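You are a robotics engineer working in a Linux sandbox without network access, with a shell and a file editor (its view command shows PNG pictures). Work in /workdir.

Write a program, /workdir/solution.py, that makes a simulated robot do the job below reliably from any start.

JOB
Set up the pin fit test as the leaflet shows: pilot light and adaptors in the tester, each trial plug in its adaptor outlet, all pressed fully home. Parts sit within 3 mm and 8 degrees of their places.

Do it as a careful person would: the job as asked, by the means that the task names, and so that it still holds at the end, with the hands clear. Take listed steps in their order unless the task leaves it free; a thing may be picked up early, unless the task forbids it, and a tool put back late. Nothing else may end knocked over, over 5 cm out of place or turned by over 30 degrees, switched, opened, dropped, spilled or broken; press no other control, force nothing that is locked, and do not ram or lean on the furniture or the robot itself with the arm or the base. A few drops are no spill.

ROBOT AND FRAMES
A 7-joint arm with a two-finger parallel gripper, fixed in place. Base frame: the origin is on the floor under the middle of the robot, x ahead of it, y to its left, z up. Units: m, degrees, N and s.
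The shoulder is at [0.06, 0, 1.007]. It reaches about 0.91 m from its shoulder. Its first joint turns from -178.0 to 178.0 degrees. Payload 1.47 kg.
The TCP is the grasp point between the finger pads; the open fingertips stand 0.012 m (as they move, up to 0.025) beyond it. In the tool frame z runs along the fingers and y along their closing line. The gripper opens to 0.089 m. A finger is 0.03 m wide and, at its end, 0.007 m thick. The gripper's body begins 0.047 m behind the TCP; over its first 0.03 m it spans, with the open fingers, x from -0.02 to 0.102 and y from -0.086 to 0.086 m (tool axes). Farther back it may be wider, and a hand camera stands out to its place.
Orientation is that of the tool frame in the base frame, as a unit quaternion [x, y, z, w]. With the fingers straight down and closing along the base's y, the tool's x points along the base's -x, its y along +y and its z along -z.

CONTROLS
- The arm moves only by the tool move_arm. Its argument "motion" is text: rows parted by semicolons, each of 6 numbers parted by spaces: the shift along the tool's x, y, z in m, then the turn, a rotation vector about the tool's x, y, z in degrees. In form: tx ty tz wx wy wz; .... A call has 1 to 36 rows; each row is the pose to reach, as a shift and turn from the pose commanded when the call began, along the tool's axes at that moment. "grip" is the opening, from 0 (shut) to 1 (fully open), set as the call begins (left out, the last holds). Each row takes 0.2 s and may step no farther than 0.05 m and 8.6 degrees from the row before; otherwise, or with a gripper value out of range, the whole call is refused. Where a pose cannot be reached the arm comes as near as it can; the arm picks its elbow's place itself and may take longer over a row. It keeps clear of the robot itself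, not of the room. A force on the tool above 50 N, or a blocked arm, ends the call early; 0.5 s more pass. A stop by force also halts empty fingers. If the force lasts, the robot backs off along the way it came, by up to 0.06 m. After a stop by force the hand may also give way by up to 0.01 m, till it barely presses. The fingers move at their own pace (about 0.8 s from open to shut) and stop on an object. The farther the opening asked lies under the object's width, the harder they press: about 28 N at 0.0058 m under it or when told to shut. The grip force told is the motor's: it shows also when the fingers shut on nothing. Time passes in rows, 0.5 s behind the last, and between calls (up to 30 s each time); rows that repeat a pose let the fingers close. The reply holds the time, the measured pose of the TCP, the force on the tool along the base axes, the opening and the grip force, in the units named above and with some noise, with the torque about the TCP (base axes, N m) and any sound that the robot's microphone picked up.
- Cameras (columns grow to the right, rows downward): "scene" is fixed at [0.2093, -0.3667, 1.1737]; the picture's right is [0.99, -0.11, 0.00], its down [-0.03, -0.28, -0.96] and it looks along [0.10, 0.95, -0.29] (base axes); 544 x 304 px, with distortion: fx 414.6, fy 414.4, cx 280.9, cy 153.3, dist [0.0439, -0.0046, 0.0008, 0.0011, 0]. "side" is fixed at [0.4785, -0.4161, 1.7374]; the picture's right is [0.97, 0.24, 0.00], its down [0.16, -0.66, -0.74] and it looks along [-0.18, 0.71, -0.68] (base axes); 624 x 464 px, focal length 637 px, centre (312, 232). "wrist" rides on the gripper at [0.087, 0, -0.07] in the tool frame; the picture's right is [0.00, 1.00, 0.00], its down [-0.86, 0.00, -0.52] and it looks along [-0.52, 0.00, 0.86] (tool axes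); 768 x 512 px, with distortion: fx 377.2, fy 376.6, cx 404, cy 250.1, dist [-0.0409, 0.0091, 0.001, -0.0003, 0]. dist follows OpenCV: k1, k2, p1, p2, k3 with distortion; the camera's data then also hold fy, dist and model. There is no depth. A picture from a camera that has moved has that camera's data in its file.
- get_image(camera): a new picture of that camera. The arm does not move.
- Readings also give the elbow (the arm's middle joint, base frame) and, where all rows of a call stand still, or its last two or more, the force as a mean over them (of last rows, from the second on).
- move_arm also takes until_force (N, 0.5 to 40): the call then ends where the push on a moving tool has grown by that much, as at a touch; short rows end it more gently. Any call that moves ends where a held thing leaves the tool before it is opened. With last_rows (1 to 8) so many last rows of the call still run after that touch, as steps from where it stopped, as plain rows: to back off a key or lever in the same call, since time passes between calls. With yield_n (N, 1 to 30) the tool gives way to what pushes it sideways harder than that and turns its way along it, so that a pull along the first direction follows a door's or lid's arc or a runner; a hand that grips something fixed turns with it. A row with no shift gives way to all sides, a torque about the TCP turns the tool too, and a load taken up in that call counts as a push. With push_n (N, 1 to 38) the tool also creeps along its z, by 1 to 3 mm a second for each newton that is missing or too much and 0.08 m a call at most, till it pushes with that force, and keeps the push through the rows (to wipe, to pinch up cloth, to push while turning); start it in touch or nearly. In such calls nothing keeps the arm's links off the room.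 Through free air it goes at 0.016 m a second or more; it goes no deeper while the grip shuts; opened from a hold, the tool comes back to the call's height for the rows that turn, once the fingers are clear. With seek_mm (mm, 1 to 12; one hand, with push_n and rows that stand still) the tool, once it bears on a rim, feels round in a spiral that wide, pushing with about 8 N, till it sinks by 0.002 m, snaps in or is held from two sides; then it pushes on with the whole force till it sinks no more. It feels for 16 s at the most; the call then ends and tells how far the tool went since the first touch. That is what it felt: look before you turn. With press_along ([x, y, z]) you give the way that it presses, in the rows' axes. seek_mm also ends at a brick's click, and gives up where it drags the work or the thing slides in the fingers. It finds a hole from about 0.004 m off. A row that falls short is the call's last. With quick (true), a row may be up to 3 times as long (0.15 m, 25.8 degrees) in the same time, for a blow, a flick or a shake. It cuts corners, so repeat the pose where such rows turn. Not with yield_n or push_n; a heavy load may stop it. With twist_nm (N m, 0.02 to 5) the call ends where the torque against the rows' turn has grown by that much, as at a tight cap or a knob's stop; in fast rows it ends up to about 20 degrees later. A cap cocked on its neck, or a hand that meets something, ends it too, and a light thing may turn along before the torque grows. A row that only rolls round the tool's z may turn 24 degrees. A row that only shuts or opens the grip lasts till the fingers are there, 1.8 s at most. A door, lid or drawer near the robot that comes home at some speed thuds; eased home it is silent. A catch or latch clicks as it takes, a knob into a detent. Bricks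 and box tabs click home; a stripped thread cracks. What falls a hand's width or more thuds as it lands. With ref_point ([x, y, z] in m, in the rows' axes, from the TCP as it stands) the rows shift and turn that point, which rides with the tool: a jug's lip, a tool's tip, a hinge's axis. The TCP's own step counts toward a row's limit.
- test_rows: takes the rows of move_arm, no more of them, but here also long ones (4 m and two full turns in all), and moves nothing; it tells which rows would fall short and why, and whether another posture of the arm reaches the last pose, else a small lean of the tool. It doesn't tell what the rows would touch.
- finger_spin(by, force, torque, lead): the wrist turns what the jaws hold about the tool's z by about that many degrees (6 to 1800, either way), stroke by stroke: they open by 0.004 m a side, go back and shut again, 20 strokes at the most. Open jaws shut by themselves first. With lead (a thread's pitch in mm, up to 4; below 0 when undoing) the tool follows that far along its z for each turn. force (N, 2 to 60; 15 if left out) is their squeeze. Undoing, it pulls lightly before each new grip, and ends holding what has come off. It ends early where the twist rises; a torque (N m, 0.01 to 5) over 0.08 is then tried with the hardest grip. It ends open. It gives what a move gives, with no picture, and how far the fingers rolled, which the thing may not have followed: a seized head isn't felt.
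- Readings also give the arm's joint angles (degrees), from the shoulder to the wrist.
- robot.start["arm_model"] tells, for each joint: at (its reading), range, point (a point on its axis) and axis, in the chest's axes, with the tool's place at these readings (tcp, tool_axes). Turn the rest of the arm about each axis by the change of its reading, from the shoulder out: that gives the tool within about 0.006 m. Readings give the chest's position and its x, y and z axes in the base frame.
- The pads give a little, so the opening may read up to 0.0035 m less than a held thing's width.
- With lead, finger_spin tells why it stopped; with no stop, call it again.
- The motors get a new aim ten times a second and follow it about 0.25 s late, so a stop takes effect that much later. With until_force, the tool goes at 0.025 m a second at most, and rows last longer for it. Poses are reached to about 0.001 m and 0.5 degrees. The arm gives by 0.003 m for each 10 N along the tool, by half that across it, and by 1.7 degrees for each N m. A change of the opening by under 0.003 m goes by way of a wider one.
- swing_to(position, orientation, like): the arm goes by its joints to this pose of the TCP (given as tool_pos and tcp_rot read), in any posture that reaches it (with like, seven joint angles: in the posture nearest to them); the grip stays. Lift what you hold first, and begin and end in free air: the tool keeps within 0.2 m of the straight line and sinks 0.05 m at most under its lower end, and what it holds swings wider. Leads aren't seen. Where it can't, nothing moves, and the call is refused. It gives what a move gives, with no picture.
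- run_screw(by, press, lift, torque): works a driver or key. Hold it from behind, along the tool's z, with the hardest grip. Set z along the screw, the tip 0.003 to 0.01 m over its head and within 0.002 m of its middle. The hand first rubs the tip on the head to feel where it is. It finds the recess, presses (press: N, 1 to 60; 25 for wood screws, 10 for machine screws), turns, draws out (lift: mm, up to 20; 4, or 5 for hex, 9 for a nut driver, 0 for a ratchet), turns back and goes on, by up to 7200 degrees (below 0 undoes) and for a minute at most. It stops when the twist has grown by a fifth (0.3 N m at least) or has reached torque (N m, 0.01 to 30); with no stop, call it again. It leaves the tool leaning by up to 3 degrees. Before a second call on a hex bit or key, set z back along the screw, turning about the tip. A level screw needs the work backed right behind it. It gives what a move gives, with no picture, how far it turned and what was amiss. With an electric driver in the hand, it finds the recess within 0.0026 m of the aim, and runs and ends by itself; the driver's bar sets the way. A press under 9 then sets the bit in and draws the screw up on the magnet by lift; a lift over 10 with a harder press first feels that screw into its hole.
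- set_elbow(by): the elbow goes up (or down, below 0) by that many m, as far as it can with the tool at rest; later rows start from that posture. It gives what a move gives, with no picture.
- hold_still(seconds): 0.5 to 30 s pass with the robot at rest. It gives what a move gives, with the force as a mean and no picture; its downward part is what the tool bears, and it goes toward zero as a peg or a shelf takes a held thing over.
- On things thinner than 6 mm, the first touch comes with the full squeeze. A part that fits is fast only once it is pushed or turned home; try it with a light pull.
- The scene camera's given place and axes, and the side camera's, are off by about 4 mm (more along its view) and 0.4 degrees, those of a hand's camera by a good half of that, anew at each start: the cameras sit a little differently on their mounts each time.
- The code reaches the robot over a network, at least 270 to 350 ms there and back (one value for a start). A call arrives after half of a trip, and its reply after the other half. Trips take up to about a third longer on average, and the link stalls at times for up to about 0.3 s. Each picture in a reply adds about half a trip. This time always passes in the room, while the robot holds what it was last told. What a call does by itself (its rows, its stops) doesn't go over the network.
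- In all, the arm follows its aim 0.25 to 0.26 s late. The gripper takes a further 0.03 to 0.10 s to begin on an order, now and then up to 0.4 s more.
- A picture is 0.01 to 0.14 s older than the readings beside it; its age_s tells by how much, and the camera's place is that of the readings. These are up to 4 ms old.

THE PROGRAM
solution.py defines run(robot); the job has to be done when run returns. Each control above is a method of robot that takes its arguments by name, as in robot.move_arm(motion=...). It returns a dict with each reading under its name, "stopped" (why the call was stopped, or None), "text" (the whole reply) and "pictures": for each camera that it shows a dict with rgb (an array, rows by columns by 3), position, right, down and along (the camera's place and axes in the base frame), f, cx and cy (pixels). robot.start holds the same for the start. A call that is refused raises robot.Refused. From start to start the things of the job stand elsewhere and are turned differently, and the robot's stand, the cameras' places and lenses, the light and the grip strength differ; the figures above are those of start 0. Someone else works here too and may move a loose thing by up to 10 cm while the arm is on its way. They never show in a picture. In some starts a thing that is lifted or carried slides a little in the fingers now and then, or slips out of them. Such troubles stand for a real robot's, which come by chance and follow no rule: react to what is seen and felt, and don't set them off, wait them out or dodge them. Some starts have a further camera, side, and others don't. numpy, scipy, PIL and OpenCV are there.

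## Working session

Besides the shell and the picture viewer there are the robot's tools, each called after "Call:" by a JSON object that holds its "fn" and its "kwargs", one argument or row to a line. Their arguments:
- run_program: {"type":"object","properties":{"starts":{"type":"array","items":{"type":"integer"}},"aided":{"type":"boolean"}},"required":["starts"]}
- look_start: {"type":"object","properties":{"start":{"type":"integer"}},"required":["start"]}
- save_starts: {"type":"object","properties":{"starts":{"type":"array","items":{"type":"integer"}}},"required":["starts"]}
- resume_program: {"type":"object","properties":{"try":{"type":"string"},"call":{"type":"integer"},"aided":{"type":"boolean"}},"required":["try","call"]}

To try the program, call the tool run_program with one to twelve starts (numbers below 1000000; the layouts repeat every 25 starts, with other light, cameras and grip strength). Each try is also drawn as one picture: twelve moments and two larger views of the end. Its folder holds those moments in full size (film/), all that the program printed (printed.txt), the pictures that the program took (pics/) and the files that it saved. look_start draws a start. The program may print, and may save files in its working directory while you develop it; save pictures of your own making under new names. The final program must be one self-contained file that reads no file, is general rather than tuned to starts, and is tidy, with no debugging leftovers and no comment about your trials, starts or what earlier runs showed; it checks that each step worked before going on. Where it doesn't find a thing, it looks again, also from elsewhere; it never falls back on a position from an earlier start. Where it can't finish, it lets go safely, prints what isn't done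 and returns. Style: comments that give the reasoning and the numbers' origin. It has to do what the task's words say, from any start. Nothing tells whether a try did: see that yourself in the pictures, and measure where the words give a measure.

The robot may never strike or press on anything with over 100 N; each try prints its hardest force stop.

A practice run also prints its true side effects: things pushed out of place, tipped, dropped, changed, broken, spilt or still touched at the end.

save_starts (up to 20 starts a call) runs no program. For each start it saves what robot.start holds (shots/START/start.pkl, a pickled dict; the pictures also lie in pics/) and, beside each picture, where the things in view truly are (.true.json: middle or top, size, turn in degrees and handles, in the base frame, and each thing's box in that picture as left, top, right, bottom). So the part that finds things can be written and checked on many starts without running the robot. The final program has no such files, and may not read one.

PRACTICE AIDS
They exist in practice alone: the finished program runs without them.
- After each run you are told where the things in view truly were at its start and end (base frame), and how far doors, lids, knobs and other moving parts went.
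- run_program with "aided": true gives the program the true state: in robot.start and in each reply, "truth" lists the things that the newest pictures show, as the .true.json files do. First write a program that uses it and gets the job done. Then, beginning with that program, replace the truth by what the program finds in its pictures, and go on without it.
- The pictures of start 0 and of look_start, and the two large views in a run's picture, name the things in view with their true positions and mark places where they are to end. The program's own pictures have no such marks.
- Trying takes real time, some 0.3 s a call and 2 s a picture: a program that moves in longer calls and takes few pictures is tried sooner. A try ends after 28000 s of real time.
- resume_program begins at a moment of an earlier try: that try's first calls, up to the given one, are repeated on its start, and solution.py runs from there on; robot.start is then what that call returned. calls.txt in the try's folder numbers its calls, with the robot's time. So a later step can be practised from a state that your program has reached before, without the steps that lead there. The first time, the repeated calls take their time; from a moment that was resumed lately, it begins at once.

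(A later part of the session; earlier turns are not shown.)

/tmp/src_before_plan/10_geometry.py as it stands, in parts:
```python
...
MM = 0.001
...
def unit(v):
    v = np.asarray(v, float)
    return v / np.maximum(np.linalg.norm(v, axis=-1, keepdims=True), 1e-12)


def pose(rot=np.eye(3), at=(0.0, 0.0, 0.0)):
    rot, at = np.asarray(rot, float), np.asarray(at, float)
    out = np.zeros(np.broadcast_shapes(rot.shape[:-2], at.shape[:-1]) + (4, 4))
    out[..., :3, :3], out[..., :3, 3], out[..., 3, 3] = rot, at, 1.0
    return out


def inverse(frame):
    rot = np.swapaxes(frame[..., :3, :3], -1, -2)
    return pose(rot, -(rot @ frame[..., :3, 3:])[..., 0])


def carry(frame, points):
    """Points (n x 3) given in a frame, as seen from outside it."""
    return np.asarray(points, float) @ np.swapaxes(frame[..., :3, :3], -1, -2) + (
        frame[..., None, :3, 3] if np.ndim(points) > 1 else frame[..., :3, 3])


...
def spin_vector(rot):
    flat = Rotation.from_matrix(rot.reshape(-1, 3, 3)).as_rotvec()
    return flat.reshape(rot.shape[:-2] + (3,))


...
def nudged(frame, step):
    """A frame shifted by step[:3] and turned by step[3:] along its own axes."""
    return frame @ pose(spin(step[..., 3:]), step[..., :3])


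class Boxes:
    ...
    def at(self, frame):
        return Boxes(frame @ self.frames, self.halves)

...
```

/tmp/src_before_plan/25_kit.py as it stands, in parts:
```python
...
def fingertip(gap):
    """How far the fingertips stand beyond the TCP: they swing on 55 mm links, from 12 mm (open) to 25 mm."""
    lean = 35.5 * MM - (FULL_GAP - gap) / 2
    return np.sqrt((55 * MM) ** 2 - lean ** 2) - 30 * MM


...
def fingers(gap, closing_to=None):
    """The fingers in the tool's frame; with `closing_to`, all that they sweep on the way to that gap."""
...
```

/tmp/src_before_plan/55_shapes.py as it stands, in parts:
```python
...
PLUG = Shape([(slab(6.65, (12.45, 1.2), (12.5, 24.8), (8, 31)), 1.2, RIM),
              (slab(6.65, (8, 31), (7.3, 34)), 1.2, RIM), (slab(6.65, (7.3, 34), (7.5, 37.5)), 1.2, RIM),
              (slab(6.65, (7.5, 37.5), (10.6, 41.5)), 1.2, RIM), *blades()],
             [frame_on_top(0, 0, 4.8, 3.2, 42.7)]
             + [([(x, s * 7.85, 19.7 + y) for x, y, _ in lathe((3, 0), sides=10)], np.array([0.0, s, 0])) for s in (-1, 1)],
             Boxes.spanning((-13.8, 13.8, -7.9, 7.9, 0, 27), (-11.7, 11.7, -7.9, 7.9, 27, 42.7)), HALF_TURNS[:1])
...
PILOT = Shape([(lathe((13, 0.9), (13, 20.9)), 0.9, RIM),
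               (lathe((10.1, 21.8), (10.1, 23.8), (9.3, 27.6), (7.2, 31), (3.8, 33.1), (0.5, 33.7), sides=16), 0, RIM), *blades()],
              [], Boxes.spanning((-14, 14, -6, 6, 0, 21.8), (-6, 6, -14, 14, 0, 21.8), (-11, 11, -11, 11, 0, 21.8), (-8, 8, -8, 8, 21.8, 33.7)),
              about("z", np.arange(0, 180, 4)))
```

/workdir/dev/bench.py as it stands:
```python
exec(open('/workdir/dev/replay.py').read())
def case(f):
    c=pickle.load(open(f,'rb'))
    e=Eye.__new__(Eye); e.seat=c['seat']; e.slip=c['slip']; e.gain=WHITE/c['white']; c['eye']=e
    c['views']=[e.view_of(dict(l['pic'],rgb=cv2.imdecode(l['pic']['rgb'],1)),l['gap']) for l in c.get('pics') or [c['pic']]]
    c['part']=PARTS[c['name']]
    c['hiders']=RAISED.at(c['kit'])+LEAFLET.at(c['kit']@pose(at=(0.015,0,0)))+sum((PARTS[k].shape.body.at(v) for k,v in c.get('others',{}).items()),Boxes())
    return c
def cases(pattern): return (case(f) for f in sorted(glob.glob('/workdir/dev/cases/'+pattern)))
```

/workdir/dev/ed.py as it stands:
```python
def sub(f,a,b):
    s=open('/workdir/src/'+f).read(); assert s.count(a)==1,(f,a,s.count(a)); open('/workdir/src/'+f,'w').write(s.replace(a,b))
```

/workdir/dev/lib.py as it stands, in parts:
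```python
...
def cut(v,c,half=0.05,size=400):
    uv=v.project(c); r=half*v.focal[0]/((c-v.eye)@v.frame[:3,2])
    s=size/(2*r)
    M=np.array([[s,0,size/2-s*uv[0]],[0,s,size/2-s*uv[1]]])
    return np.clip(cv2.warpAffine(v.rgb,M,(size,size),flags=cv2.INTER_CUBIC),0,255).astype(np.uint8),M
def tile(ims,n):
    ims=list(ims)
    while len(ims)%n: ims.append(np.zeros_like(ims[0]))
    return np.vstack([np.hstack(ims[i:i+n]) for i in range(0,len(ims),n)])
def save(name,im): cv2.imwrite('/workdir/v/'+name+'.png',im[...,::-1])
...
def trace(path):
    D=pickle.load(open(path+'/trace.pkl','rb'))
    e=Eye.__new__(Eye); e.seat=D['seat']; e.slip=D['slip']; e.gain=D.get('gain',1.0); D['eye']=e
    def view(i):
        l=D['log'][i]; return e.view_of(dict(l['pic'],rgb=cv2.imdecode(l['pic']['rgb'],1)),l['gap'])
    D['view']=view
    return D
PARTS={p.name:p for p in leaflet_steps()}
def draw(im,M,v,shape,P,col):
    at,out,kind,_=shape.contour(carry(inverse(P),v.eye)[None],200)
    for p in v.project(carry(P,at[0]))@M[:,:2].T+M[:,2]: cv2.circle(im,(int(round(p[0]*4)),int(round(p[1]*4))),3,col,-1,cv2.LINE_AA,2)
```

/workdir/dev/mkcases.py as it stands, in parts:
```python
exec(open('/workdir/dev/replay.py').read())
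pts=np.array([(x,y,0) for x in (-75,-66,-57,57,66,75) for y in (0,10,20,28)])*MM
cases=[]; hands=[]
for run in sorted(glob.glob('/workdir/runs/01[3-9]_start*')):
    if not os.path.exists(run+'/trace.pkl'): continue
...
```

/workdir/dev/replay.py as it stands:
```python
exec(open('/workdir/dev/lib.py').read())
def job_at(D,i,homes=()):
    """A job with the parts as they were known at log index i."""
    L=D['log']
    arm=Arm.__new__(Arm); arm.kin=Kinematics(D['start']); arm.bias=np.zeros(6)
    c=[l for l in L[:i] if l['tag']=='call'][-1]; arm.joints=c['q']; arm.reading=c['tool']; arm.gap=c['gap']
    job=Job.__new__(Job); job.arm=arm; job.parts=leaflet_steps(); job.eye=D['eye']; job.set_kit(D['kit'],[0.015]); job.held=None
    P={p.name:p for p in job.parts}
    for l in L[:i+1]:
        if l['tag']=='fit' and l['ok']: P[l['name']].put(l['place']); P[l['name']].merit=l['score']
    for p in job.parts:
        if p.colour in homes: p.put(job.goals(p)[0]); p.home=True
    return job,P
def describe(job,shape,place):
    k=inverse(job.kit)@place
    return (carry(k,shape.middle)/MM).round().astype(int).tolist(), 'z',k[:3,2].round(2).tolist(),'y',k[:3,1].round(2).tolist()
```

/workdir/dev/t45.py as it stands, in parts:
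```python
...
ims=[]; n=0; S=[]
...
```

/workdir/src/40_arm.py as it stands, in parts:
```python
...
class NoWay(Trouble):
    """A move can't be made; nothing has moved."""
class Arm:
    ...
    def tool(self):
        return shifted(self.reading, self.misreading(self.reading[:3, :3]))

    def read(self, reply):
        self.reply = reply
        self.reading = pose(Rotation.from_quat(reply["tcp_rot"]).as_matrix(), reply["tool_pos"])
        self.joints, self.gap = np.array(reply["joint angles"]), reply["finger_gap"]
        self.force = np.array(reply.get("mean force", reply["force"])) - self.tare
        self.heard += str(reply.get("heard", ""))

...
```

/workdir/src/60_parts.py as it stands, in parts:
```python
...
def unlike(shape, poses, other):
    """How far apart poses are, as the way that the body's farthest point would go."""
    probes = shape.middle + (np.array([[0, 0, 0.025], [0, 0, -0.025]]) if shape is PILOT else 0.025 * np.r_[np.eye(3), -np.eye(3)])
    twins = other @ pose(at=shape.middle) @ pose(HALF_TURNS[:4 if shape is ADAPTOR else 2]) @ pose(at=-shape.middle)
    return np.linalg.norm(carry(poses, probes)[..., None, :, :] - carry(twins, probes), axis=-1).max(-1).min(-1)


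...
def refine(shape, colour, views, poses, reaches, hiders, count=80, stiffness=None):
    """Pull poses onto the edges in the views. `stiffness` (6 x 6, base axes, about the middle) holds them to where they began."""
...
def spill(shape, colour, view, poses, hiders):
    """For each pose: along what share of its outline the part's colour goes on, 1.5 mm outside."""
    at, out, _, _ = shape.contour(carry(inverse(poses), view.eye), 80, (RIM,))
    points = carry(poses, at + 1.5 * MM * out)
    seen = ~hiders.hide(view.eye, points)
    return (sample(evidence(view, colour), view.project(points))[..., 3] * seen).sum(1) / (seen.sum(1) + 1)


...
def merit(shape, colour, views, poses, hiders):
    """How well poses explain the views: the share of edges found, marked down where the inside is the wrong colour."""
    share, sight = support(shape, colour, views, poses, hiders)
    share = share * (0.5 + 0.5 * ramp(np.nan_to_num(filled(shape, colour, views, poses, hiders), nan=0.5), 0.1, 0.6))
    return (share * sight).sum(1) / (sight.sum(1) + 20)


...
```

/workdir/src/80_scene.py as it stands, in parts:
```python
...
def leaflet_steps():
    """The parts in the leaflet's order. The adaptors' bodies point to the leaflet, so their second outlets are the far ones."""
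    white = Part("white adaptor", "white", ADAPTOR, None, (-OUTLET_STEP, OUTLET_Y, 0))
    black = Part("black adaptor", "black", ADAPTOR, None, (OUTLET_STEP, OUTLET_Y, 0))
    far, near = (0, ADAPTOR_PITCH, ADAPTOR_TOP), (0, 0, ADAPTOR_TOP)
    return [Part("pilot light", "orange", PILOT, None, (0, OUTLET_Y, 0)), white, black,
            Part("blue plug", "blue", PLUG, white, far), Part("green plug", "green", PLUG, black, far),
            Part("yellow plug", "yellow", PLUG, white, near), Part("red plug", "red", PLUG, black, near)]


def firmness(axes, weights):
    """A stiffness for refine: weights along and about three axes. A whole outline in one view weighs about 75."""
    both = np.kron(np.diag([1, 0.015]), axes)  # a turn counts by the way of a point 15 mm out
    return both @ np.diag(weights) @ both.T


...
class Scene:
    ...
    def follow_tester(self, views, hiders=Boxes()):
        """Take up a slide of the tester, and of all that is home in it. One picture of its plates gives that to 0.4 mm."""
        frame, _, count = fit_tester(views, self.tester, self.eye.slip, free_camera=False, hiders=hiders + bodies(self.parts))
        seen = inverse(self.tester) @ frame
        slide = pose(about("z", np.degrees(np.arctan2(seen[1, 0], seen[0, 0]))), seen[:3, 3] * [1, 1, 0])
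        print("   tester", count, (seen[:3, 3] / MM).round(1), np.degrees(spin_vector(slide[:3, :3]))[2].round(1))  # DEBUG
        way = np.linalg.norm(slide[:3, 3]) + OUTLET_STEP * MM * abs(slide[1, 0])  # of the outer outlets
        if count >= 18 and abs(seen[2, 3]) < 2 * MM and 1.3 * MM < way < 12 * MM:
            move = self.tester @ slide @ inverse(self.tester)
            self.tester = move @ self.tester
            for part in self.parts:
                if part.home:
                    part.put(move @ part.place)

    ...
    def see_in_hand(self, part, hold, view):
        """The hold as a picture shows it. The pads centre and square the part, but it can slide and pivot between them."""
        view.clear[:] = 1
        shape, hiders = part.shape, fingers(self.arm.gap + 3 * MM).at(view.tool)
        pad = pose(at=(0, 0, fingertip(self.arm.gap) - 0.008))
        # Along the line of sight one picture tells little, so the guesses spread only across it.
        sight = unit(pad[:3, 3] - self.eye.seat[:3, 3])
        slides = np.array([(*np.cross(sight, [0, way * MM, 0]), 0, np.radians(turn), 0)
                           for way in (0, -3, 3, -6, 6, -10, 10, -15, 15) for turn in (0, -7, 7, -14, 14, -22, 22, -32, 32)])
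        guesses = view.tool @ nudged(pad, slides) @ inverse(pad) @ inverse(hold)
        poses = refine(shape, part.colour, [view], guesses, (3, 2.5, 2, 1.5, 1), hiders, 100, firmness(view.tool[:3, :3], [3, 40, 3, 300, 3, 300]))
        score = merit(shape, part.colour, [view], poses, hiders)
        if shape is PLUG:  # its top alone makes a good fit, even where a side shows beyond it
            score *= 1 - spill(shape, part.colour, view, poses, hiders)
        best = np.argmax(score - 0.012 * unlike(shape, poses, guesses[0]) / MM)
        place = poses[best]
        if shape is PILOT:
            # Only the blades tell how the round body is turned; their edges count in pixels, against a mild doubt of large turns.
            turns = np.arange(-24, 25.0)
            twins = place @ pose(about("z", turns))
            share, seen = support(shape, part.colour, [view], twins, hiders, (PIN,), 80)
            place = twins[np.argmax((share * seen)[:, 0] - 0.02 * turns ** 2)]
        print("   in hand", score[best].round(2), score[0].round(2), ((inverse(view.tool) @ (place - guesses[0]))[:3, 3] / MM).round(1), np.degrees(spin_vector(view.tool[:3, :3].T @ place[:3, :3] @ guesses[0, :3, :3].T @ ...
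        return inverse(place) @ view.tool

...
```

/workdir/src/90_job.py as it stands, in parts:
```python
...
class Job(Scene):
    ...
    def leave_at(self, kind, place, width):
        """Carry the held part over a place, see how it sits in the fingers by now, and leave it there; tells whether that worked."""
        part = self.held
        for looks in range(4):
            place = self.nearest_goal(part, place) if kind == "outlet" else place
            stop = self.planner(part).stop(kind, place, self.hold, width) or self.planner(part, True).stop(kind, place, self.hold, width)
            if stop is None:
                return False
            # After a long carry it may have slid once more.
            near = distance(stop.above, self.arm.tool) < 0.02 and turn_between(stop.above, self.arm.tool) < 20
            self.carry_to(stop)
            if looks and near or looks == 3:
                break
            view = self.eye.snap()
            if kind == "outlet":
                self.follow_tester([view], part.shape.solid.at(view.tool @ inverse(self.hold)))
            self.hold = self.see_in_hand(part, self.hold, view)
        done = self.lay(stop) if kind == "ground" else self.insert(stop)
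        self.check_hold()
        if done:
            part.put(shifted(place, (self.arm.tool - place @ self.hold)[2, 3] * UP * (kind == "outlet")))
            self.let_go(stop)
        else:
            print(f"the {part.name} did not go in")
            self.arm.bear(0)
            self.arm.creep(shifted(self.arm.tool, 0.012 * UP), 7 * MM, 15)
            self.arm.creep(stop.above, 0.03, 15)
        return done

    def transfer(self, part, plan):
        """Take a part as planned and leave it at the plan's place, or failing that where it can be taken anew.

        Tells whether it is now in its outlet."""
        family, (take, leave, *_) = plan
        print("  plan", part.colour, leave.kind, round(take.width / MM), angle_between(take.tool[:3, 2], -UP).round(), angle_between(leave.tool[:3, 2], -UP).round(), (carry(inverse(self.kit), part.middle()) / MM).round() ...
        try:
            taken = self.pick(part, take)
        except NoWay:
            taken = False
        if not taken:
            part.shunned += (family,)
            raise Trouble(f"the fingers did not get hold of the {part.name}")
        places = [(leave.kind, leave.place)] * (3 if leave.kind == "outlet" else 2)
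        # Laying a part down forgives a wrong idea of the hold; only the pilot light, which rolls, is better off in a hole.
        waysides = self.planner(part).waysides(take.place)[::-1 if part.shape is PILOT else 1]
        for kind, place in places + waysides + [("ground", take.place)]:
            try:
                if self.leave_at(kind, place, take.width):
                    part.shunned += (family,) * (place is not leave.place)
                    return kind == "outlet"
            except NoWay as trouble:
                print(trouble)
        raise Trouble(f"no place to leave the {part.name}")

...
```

View /workdir/v/a.png

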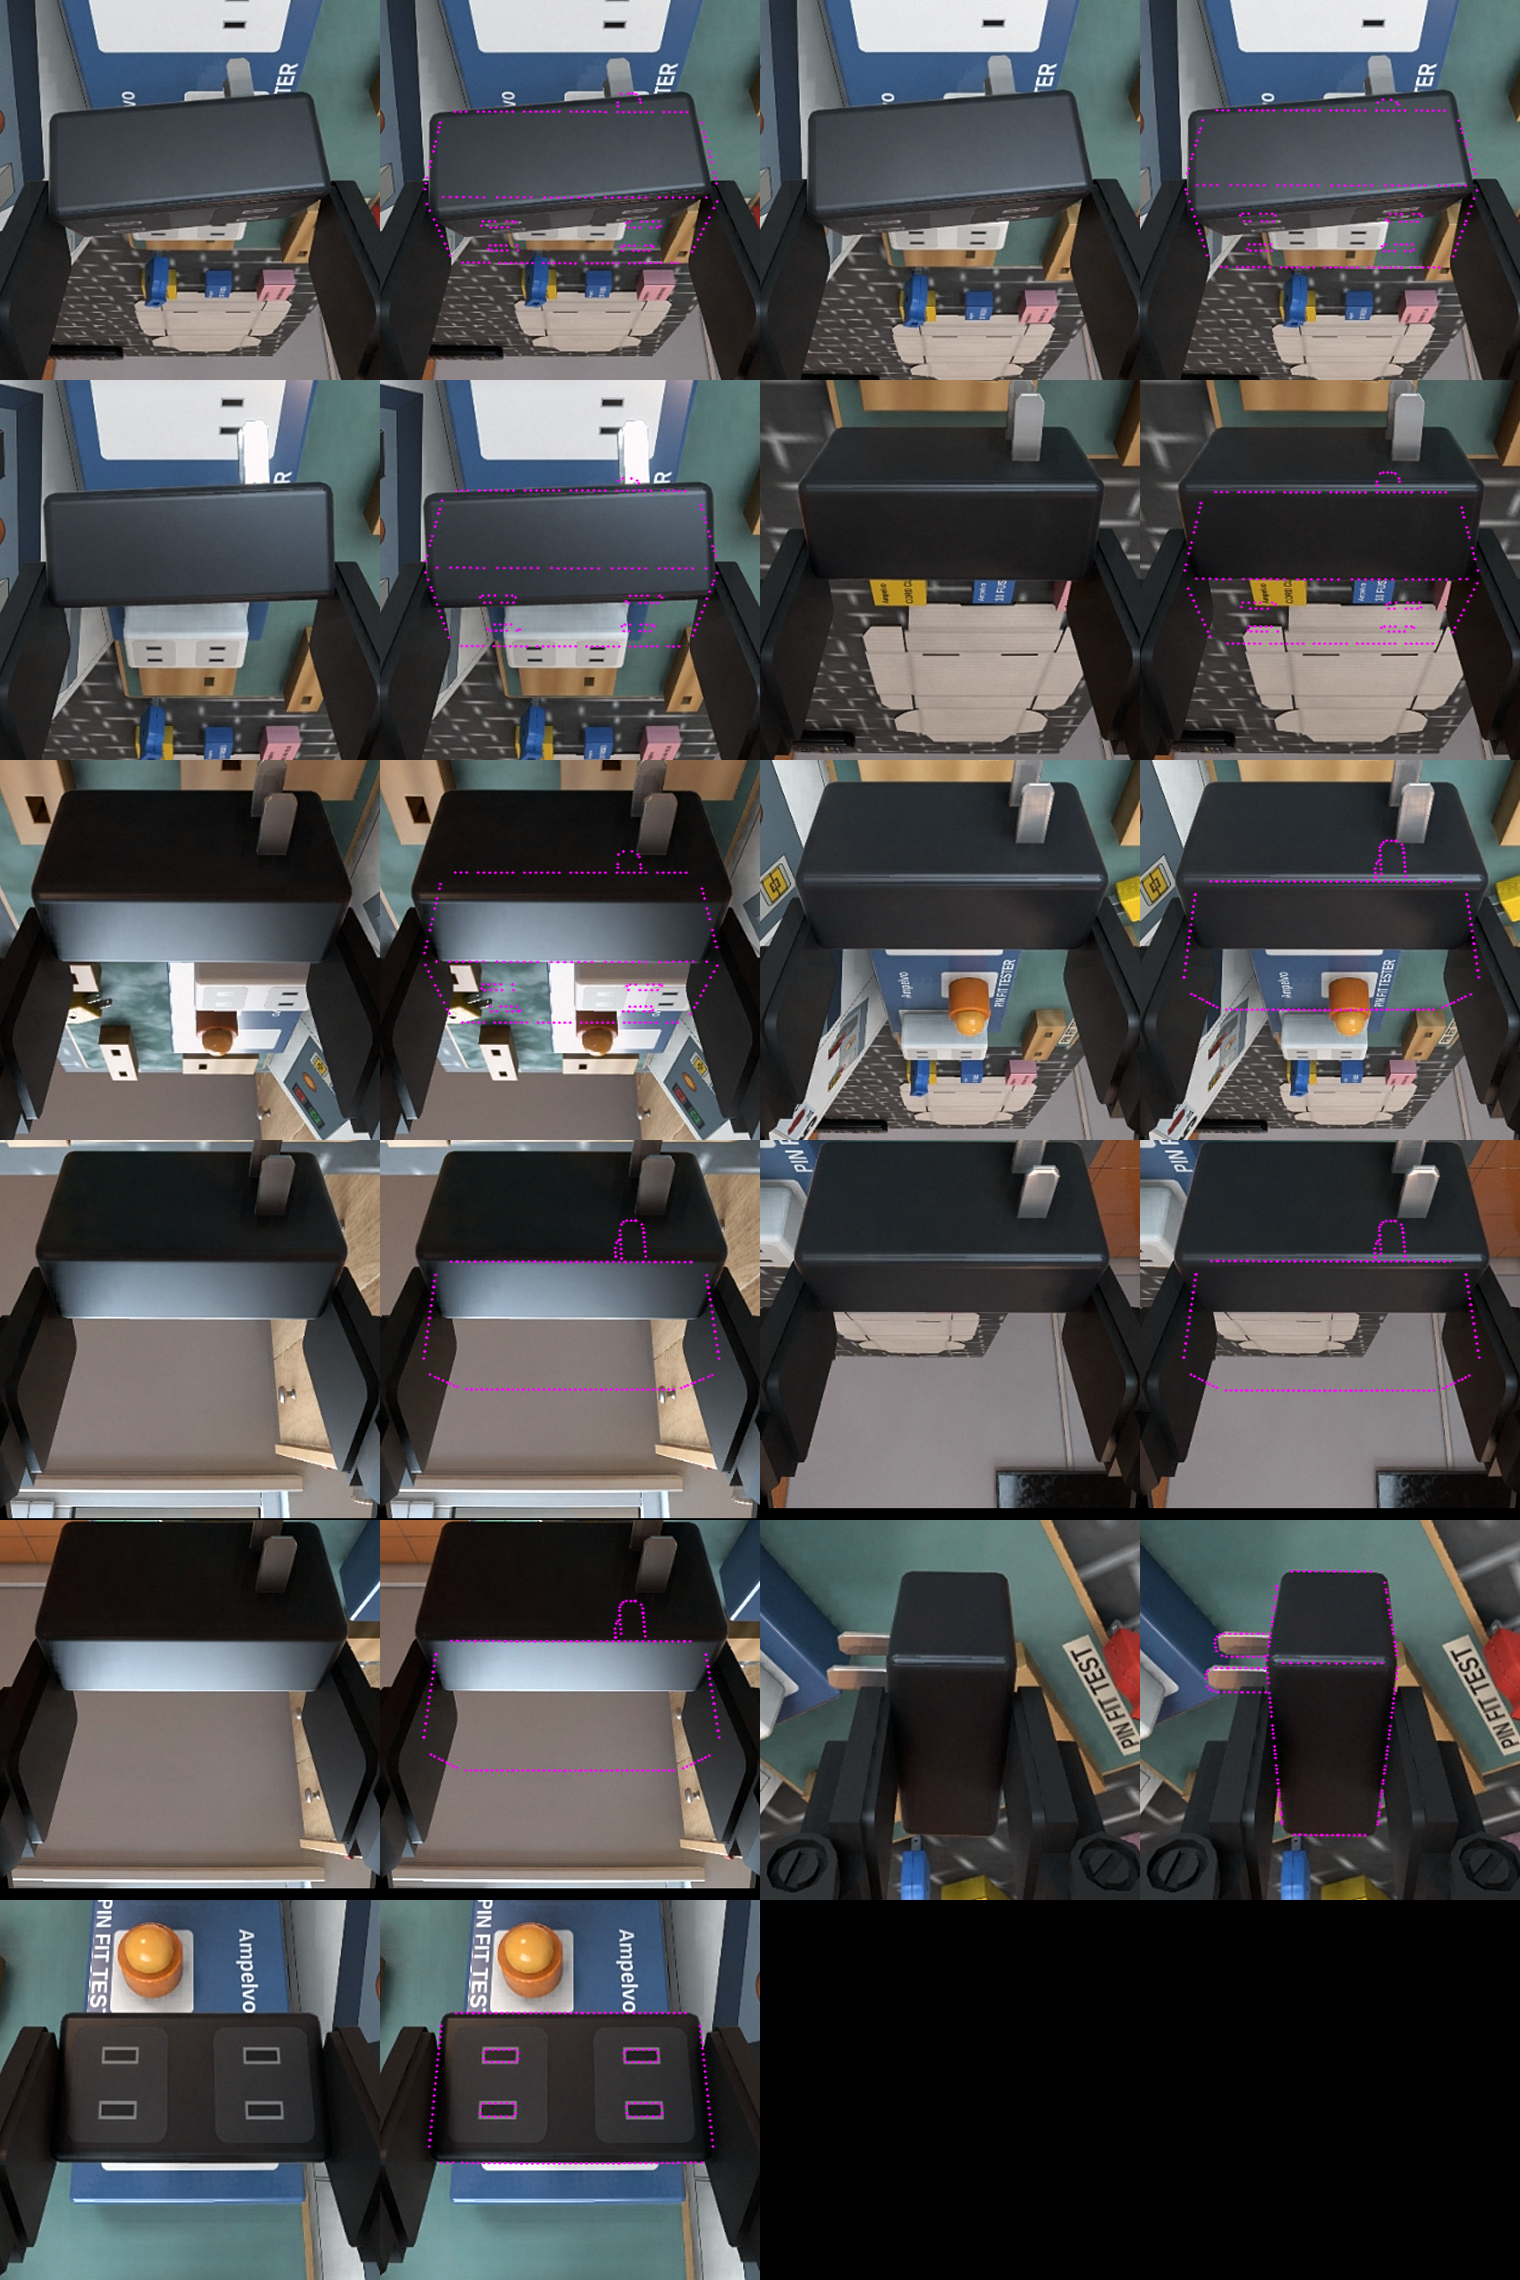

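```bash
cd /workdir; export OMP_NUM_THREADS=1 OPENBLAS_NUM_THREADS=1; cat dev/t45.py; cat dev/mkcases.py; cat > dev/t53.py <<'EOF'
exec(open('/workdir/dev/replay.py').read())
run,name='018_start917','black adaptor'
D=trace('/workdir/runs/'+run); L=D['log']; ims=[]
part=PARTS[name]; shape=part.shape
H=[i for i,l in enumerate(L) if l['tag']=='hand' and l['name']==name]
for n,i in enumerate(H[:9]):
    l=L[i]; j=[j for j in range(i) if L[j]['tag']=='pic'][-1]
    view=D['view'](j); gap=L[j]['gap']; hold=L[H[0]]['before']
    view.clear[:]=1; hiders=fingers(gap+3*MM).at(view.tool)
    pad=pose(at=(0,0,fingertip(gap)-0.008)); sight=unit(pad[:3,3]-D['seat'][:3,3])
    t=time.time()
    slides=np.array([(*np.cross(sight,[0,way*MM,0]),0,np.radians(turn),0) for way in np.arange(-20,21,5) for turn in np.arange(-84,85,12)])
    guesses=view.tool@nudged(pad,slides)@inverse(pad)@inverse(hold)
    poses=refine(shape,part.colour,[view],guesses,(5,4,3,3,2,1.5,1),hiders,100,firmness(view.tool[:3,:3],[1,20,1,10,1,10]))
    score=merit(shape,part.colour,[view],poses,hiders); b=score.argmax(); P=poses[b]; g0=view.tool@inverse(hold)
    print(n,round(gap/MM,1),score[b].round(2),(unlike(shape,P,g0)/MM).round(),(carry(inverse(view.tool)@P,shape.middle)/MM).round(1),(carry(inverse(hold),shape.middle)/MM).round(1),np.degrees(spin_vector(view.tool[:3,:3].T@P[:3,:3]@g0[:3,:3].T@view.tool[:3,:3])).round(1),round(time.time()-t,1))
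    im,M=cut(view,carry(P,shape.middle),0.05,300); draw(im,M,view,shape,P,(255,0,255)); ims.append(im)
save('a',tile(ims,5))
EOF
python dev/t53.py
```

```text
exec(open('/workdir/dev/bench.py').read())
import io,contextlib
if len(sys.argv)>2: exec(open(sys.argv[2]).read())
ims=[]; n=0; S=[]
for c in cases(sys.argv[1]):
    p=c['part']; v=c['views'][0]; n+=1
    sc=Scene.__new__(Scene); sc.eye=c['eye']; sc.arm=Arm.__new__(Arm); sc.arm.gap=c['pic']['gap']
    with contextlib.redirect_stdout(io.StringIO()) as o: h=sc.see_in_hand(p,c['before'],v)
    S.append(float(o.getvalue().split()[2]))
    tip=np.array([0,0,-BLADE*MM])
    d=np.linalg.norm(carry(inverse(h),tip)-carry(inverse(c['after']),tip))/MM
    sight=angle_between(carry(h,CAMERA_SEAT)-p.shape.middle,UP)
    if d>0.9:
        print(c['run'],c['name'],c['i'],'tip %.1f'%d,'turn %.1f'%turn_between(h,c['after']),'sight %.0f'%sight,o.getvalue().strip())
        if len(ims)<20:
            P=v.tool@inverse(h); im,M=cut(v,carry(P,p.shape.middle),0.04,300); draw(im,M,v,p.shape,v.tool@inverse(c['after']),(0,255,255)); draw(im,M,v,p.shape,P,(255,0,255)); ims.append(im)
print(n,np.percentile(S,[0,5,50]))
if ims: save('a',tile(ims,5))
exec(open('/workdir/dev/replay.py').read())
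pts=np.array([(x,y,0) for x in (-75,-66,-57,57,66,75) for y in (0,10,20,28)])*MM
cases=[]; hands=[]
for run in sorted(glob.glob('/workdir/runs/01[3-9]_start*')):
    if not os.path.exists(run+'/trace.pkl'): continue
    D=trace(run); L=D['log']; out=[]
    P=[j for j in range(len(L)) if L[j]['tag']=='pic']
    for j in P[:12]:
        v=D['view'](j); uv=v.project(carry(D['kit'],pts)); s=v.sees(uv)
        if s.sum()>8: out.append(np.median(sample(v.raw.astype(np.float32),uv)[s],0))
    white=np.median(out,0)
    known={}
    for i,l in enumerate(L):
        if l['tag']=='hand':
            j=[j for j in P if j<i][-1]
            hands.append(dict(run=run[-11:].strip('/'),i=i,name=l['name'],pic=L[j],before=l['before'],after=l['after'],white=white,seat=D['seat'],slip=D['slip'],kit=D['kit']))
            known.pop(l['name'],None)
        if l['tag']!='fit' or l['place'] is None: continue
        shape=PARTS[l['name']].shape; c=carry(l['place'],shape.middle)
        pics=[]
        for j in [j for j in P if j<i and j>P[11]][-3:]:
            T=camera_frame(L[j]['pic'])@inverse(D['seat']); eye=np.array(L[j]['pic']['position']); d=c-eye
            if np.linalg.norm(np.cross(d,T[:3,:3]@Eye.RAY))<0.035 and np.linalg.norm(d)<0.28 and not any(x['tag']=='fit' for x in L[j:i]): pics.append(L[j])
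        if len(pics)>=2:
            cases.append(dict(run=run[-11:].strip('/'),i=i,name=l['name'],pics=pics,place=l['place'],score=l['score'],ok=l['ok'],white=white,seat=D['seat'],slip=D['slip'],kit=D['kit'],others={k:v for k,v in known.items() if k!=l['name']}))
        if l['ok']: known[l['name']]=l['place']
os.makedirs('/workdir/dev/cases',exist_ok=True)
for f in glob.glob('/workdir/dev/cases/*'): os.remove(f)
for n,c in enumerate(cases): pickle.dump(c,open(f"/workdir/dev/cases/fit_{c['name'].split()[0]}_{c['run']}_{c['i']:04d}.pkl",'wb'))
for n,c in enumerate(hands): pickle.dump(c,open(f"/workdir/dev/cases/hand_{c['name'].split()[0]}_{c['run']}_{c['i']:04d}.pkl",'wb'))
import collections
print(collections.Counter((c['name'],c['ok']) for c in cases),len(hands))
0 66.7 0.68 17.0 [11.1 -0.6 30. ] [ 6.   0.  21.5] [ 2.7 16.  -4.2] 3.0
1 66.7 0.69 17.0 [11.1 -0.6 30. ] [ 6.   0.  21.5] [ 3.  16.3 -3.9] 4.2
2 66.7 0.71 29.0 [16.5 -0.1 28.2] [ 6.   0.  21.5] [ 1.2 38.6 -2. ] 3.3
3 65.9 0.69 41.0 [20.9  0.1 25.8] [ 6.   0.  21.5] [-0.3 62.5 -0.4] 3.2
4 65.9 0.61 49.0 [23.9 -0.  22.5] [ 6.   0.  21.5] [-0.1 80.6  0.5] 3.1
5 65.9 0.76 49.0 [24.1  0.  22.6] [ 6.   0.  21.5] [-0.1 80.3  0.3] 2.8
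6 65.9 0.59 51.0 [24.1 -0.  21.9] [ 6.   0.  21.5] [-0.3 85.1 -0.8] 2.9
7 65.9 0.73 53.0 [25.   0.1 20.3] [ 6.   0.  21.5] [-0.2 89.4  0.3] 2.6
8 65.9 0.62 53.0 [24.7 -0.1 21. ] [ 6.   0.  21.5] [-0.5 89.4 -0.6] 3.1
```

View /workdir/v/a.png

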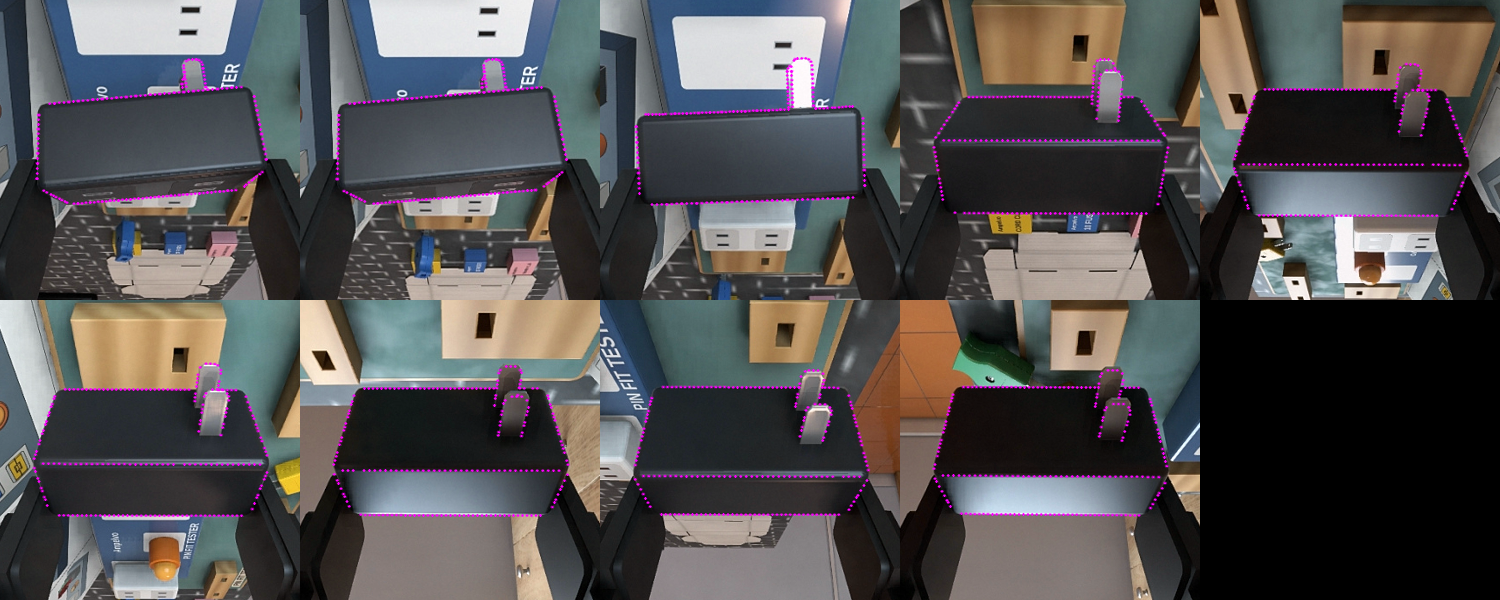

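```bash
cd /workdir; export OMP_NUM_THREADS=1 OPENBLAS_NUM_THREADS=1; python - <<'EOF'
exec(open('/workdir/dev/ed.py').read())
s=open('/workdir/src/80_scene.py').read()
a=s.index("        shape, hiders = part.shape, fingers(self.arm.gap + 3 * MM).at(view.tool)"); b=s.index("        if shape is PILOT:\n            # Only the blades")
s=s[:a]+'''        shape, hiders, expected = part.shape, fingers(self.arm.gap + 3 * MM).at(view.tool), view.tool @ inverse(hold)
        pad = pose(at=(0, 0, fingertip(self.arm.gap) - 0.008))
        # Along the line of sight one picture tells little, so the guesses spread only across it.
        sight = unit(pad[:3, 3] - self.eye.seat[:3, 3])

        def fits(ways, turns, reaches, weights):
            slides = np.array([(*np.cross(sight, [0, way * MM, 0]), 0, np.radians(turn), 0) for way in ways for turn in turns])
            guesses = view.tool @ nudged(pad, slides) @ inverse(pad) @ inverse(hold)
            poses = refine(shape, part.colour, [view], guesses, reaches, hiders, 100, firmness(view.tool[:3, :3], weights))
            # A plug's top alone makes a good fit, even where a side shows beyond it.
            return poses, merit(shape, part.colour, [view], poses, hiders) * (1 - spill(shape, part.colour, view, poses, hiders) * (shape is PLUG))

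        poses, score = fits((0, -3, 3, -6, 6, -10, 10, -15, 15), (0, -7, 7, -14, 14, -22, 22, -32, 32), (3, 2.5, 2, 1.5, 1), [3, 40, 3, 300, 3, 300])
        best = np.argmax(score - 0.012 * unlike(shape, poses, expected) / MM)
        place = poses[best]
        if score[best] < 0.45:
            # A part that hangs by a corner sits askew, and may have swung far round; it takes a clearly better fit to believe that.
            poses, wider = fits(range(-20, 21, 5), range(-84, 85, 12), (5, 4, 3, 3, 2, 1.5, 1), [1, 20, 1, 10, 1, 10])
            place = poses[wider.argmax()] if wider.max() > max(score[best] + 0.15, 0.45) else place
            print("   wider", wider.max().round(2), "taken" * int(wider.max() > max(score[best] + 0.15, 0.45)))  # DEBUG
'''+s[b:]
s=s.replace("guesses[0]))[:3, 3]","expected))[:3, 3]").replace("guesses[0, :3, :3].T","expected[:3, :3].T")
open('/workdir/src/80_scene.py','w').write(s)
sub('80_scene.py',"if count >= 18 and abs(seen[2, 3]) < 2 * MM and 1.3 * MM < way < 12 * MM:","""# With few edge points in sight, as past a held part, the fit strays by up to 90 mm over their number.
        if count >= 18 and abs(seen[2, 3]) < 2 * MM and max(1.3, 90 / count) * MM < way < 12 * MM:""")
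sub('80_scene.py',"max(1.3, 90 / count)","max(1.3, 90 / max(count, 1))") if False else None
EOF
sed -i 's/S.append(float(o.getvalue().split()\[2\]))/S.append(float(o.getvalue().split("in hand")[1].split()[0])); W.append(o.getvalue().split("in hand")[0].strip()+" %.2f"%S[-1]) if "wider" in o.getvalue() else 0/; s/ims=\[\]; n=0; S=\[\]/ims=[]; n=0; S=[]; W=[]/; s/^print(n,np.percentile/print(W); print(n,np.percentile/' dev/t45.py
timeout 570 python dev/t45.py 'hand_*'
```

```text
015_start13 black adaptor 302 tip 3.1 turn 5.1 sight 47 in hand 0.49 0.45 [ 1.6 -0.1  0.4] [ 0.2  4.3 -0.2]
015_start14 black adaptor 377 tip 2.0 turn 12.0 sight 90 in hand 0.54 0.39 [2.8 0.  0.9] [  0.  -12.3  -0.1]
016_start20 green plug 436 tip 1.2 turn 1.1 sight 36 in hand 0.54 0.52 [-1.3  0.1  0.9] [ 0.  -0.7  0. ]
016_start18 pilot light 149 tip 1.0 turn 2.5 sight 42 wider 0.41 
   in hand 0.4 0.36 [ 0.8  0.1 -0.3] [-1.  -3.2  0.1]
013_start4 red plug 936 tip 2.0 turn 2.6 sight 113 in hand 0.55 0.55 [ 0.6  0.  -0.6] [ 0.   1.7 -0. ]
015_start13 red plug 961 tip 1.2 turn 1.5 sight 25 in hand 0.54 0.52 [ 1.2 -0.   0.2] [-0.   1.1 -0. ]
016_start17 red plug 870 tip 1.0 turn 2.1 sight 48 in hand 0.53 0.53 [ 0.5 -0.  -0.2] [-0.  -0.2  0. ]
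016_start18 red plug 1277 tip 7.8 turn 8.0 sight 11 in hand 0.62 0.62 [0.2 0.  0.2] [0.  0.4 0. ]
016_start18 red plug 1282 tip 6.1 turn 6.3 sight 10 in hand 0.55 0.49 [-3.6  0.  -2.4] [-0.  -6.3  0. ]
016_start18 red plug 1312 tip 5.7 turn 5.7 sight 1 in hand 0.68 0.58 [3.6 0.  2.3] [0.  5.8 0. ]
016_start18 red plug 1349 tip 6.0 turn 6.2 sight 10 in hand 0.56 0.43 [-3.7  0.  -2.5] [ 0.  -6.5  0. ]
016_start18 red plug 1385 tip 5.9 turn 6.1 sight 10 in hand 0.56 0.45 [-3.5 -0.  -2.4] [-0.  -6.2  0. ]
016_start18 red plug 1428 tip 6.1 turn 6.3 sight 10 in hand 0.58 0.48 [-3.6 -0.  -2.4] [-0.  -6.2 -0. ]
016_start18 red plug 1462 tip 8.7 turn 9.1 sight 12 in hand 0.67 0.45 [-4.9  0.  -3.2] [ 0.  -8.6  0. ]
016_start18 red plug 1499 tip 10.7 turn 10.9 sight 13 in hand 0.6 0.48 [-6.  -0.  -1.8] [-0.  -9.7 -0. ]
014_start9 white adaptor 314 tip 0.9 turn 0.7 sight 71 in hand 0.47 0.46 [ 1.   0.  -0.7] [ 0.1  3.2 -0.1]
016_start24 yellow plug 749 tip 1.1 turn 1.8 sight 45 wider 0.37 
   in hand 0.35 0.35 [0.1 0.1 1.4] [ 0. -2.  0.]
['wider 0.41 0.38', 'wider 0.38 0.34', 'wider 0.36 0.34', 'wider 0.49 0.44', 'wider 0.26 0.25', 'wider 0.44 0.44', 'wider 0.43 0.41', 'wider 0.33 0.33', 'wider 0.42 0.41', 'wider 0.41 0.40', 'wider 0.41 0.43', 'wider 0.42 0.41', 'wider 0.45 0.45', 'wider 0.46 0.35', 'wider 0.42 0.39', 'wider 0.44 0.42', 'wider 0.5 0.44', 'wider 0.51 0.42', 'wider 0.43 0.43', 'wider 0.36 0.36', 'wider 0.37 0.37', 'wider 0.45 0.41', 'wider 0.45 0.44', 'wider 0.41 0.40', 'wider 0.45 0.44', 'wider 0.39 0.39', 'wider 0.37 0.35', 'wider 0.42 0.42']
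288 [0.25 0.41 0.54]
```

```bash
cd /workdir; export OMP_NUM_THREADS=1 OPENBLAS_NUM_THREADS=1; python - <<'EOF'
exec(open('/workdir/dev/ed.py').read())
sub('90_job.py','''        for kind, place in places + waysides + [("ground", take.place)]:
            try:
                if self.leave_at(kind, place, take.width):
                    part.shunned += (family,) * (place is not leave.place)
                    return kind == "outlet"
            except NoWay as trouble:
                print(trouble)
        raise''','''        failures = 0
        for kind, place in places + waysides + [("ground", take.place)]:
            with contextlib.suppress(NoWay):
                if self.leave_at(kind, place, take.width):
                    part.shunned += (family,) * (place is not leave.place)
                    return kind == "outlet"
                failures += 1
            if failures == 5:
                break
        part.shunned += (family,)
        raise''')
sub('90_job.py','''            if stop is None:
                return False
            # After a long''','''            if stop is None:
                raise NoWay("no room for the hand")
            # After a long''')
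EOF
cat > dev/t54.py <<'EOF'
exec(open('/workdir/dev/replay.py').read())
np.set_printoptions(precision=0)
for run in sorted(glob.glob('/workdir/runs/%s_start*'%sys.argv[1])):
    D=trace(run)
    for i,l in enumerate(D['log']):
        if l['tag']=='refused':
            print(run[-9:],i,l['before'][1],np.array(l['args'].get('like')),(1000*np.linalg.norm(np.array(l['args']['position'])-l['before'][0][:3,3])).round(),l['why'][14:150])
EOF
python dev/t54.py 018
```

```text
8_start63 587 [ 37.  -0.   6. 144. -10.   5.  36.] [ 48.   4.   2. 149.  19. -20.   3.] 19.0 it found no way there; nothing moved
8_start63 860 [ 64.  -1.  -2. 143.  16.   4. -38.] [ 44.   1.   1. 150. -32. -21.   8.] 48.0 it found no way there; nothing moved
8_start63 862 [ 64.  -8.  -2. 142.  15.  11. -37.] [ 42.  20.   0. 151.  -4. -66.   0.] 161.0 it found no way there; nothing moved
_start917 1019 [ 55.  -1.  -2. 145.  14.   5. -37.] [ 40.   4.   1. 150. -24. -21.   1.] 30.0 it found no way there; nothing moved
_start917 1128 [ 43. -10.  -3. 144.  32.  31. -63.] [ 34.   7.  24. 144.  32. -15.  44.] 99.0 it found no way there; nothing moved
_start917 1130 [ 44. -17.  -3. 144.  31.  38. -63.] [ 34.   4.  24. 144.  32. -11.  44.] 111.0 it found no way there; nothing moved
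_start917 1131 [ 44. -17.  -3. 144.  31.  38. -63.] [ 34.   0.  24. 144.  32.  -8.  44.] 105.0 it found no way there; nothing moved
```

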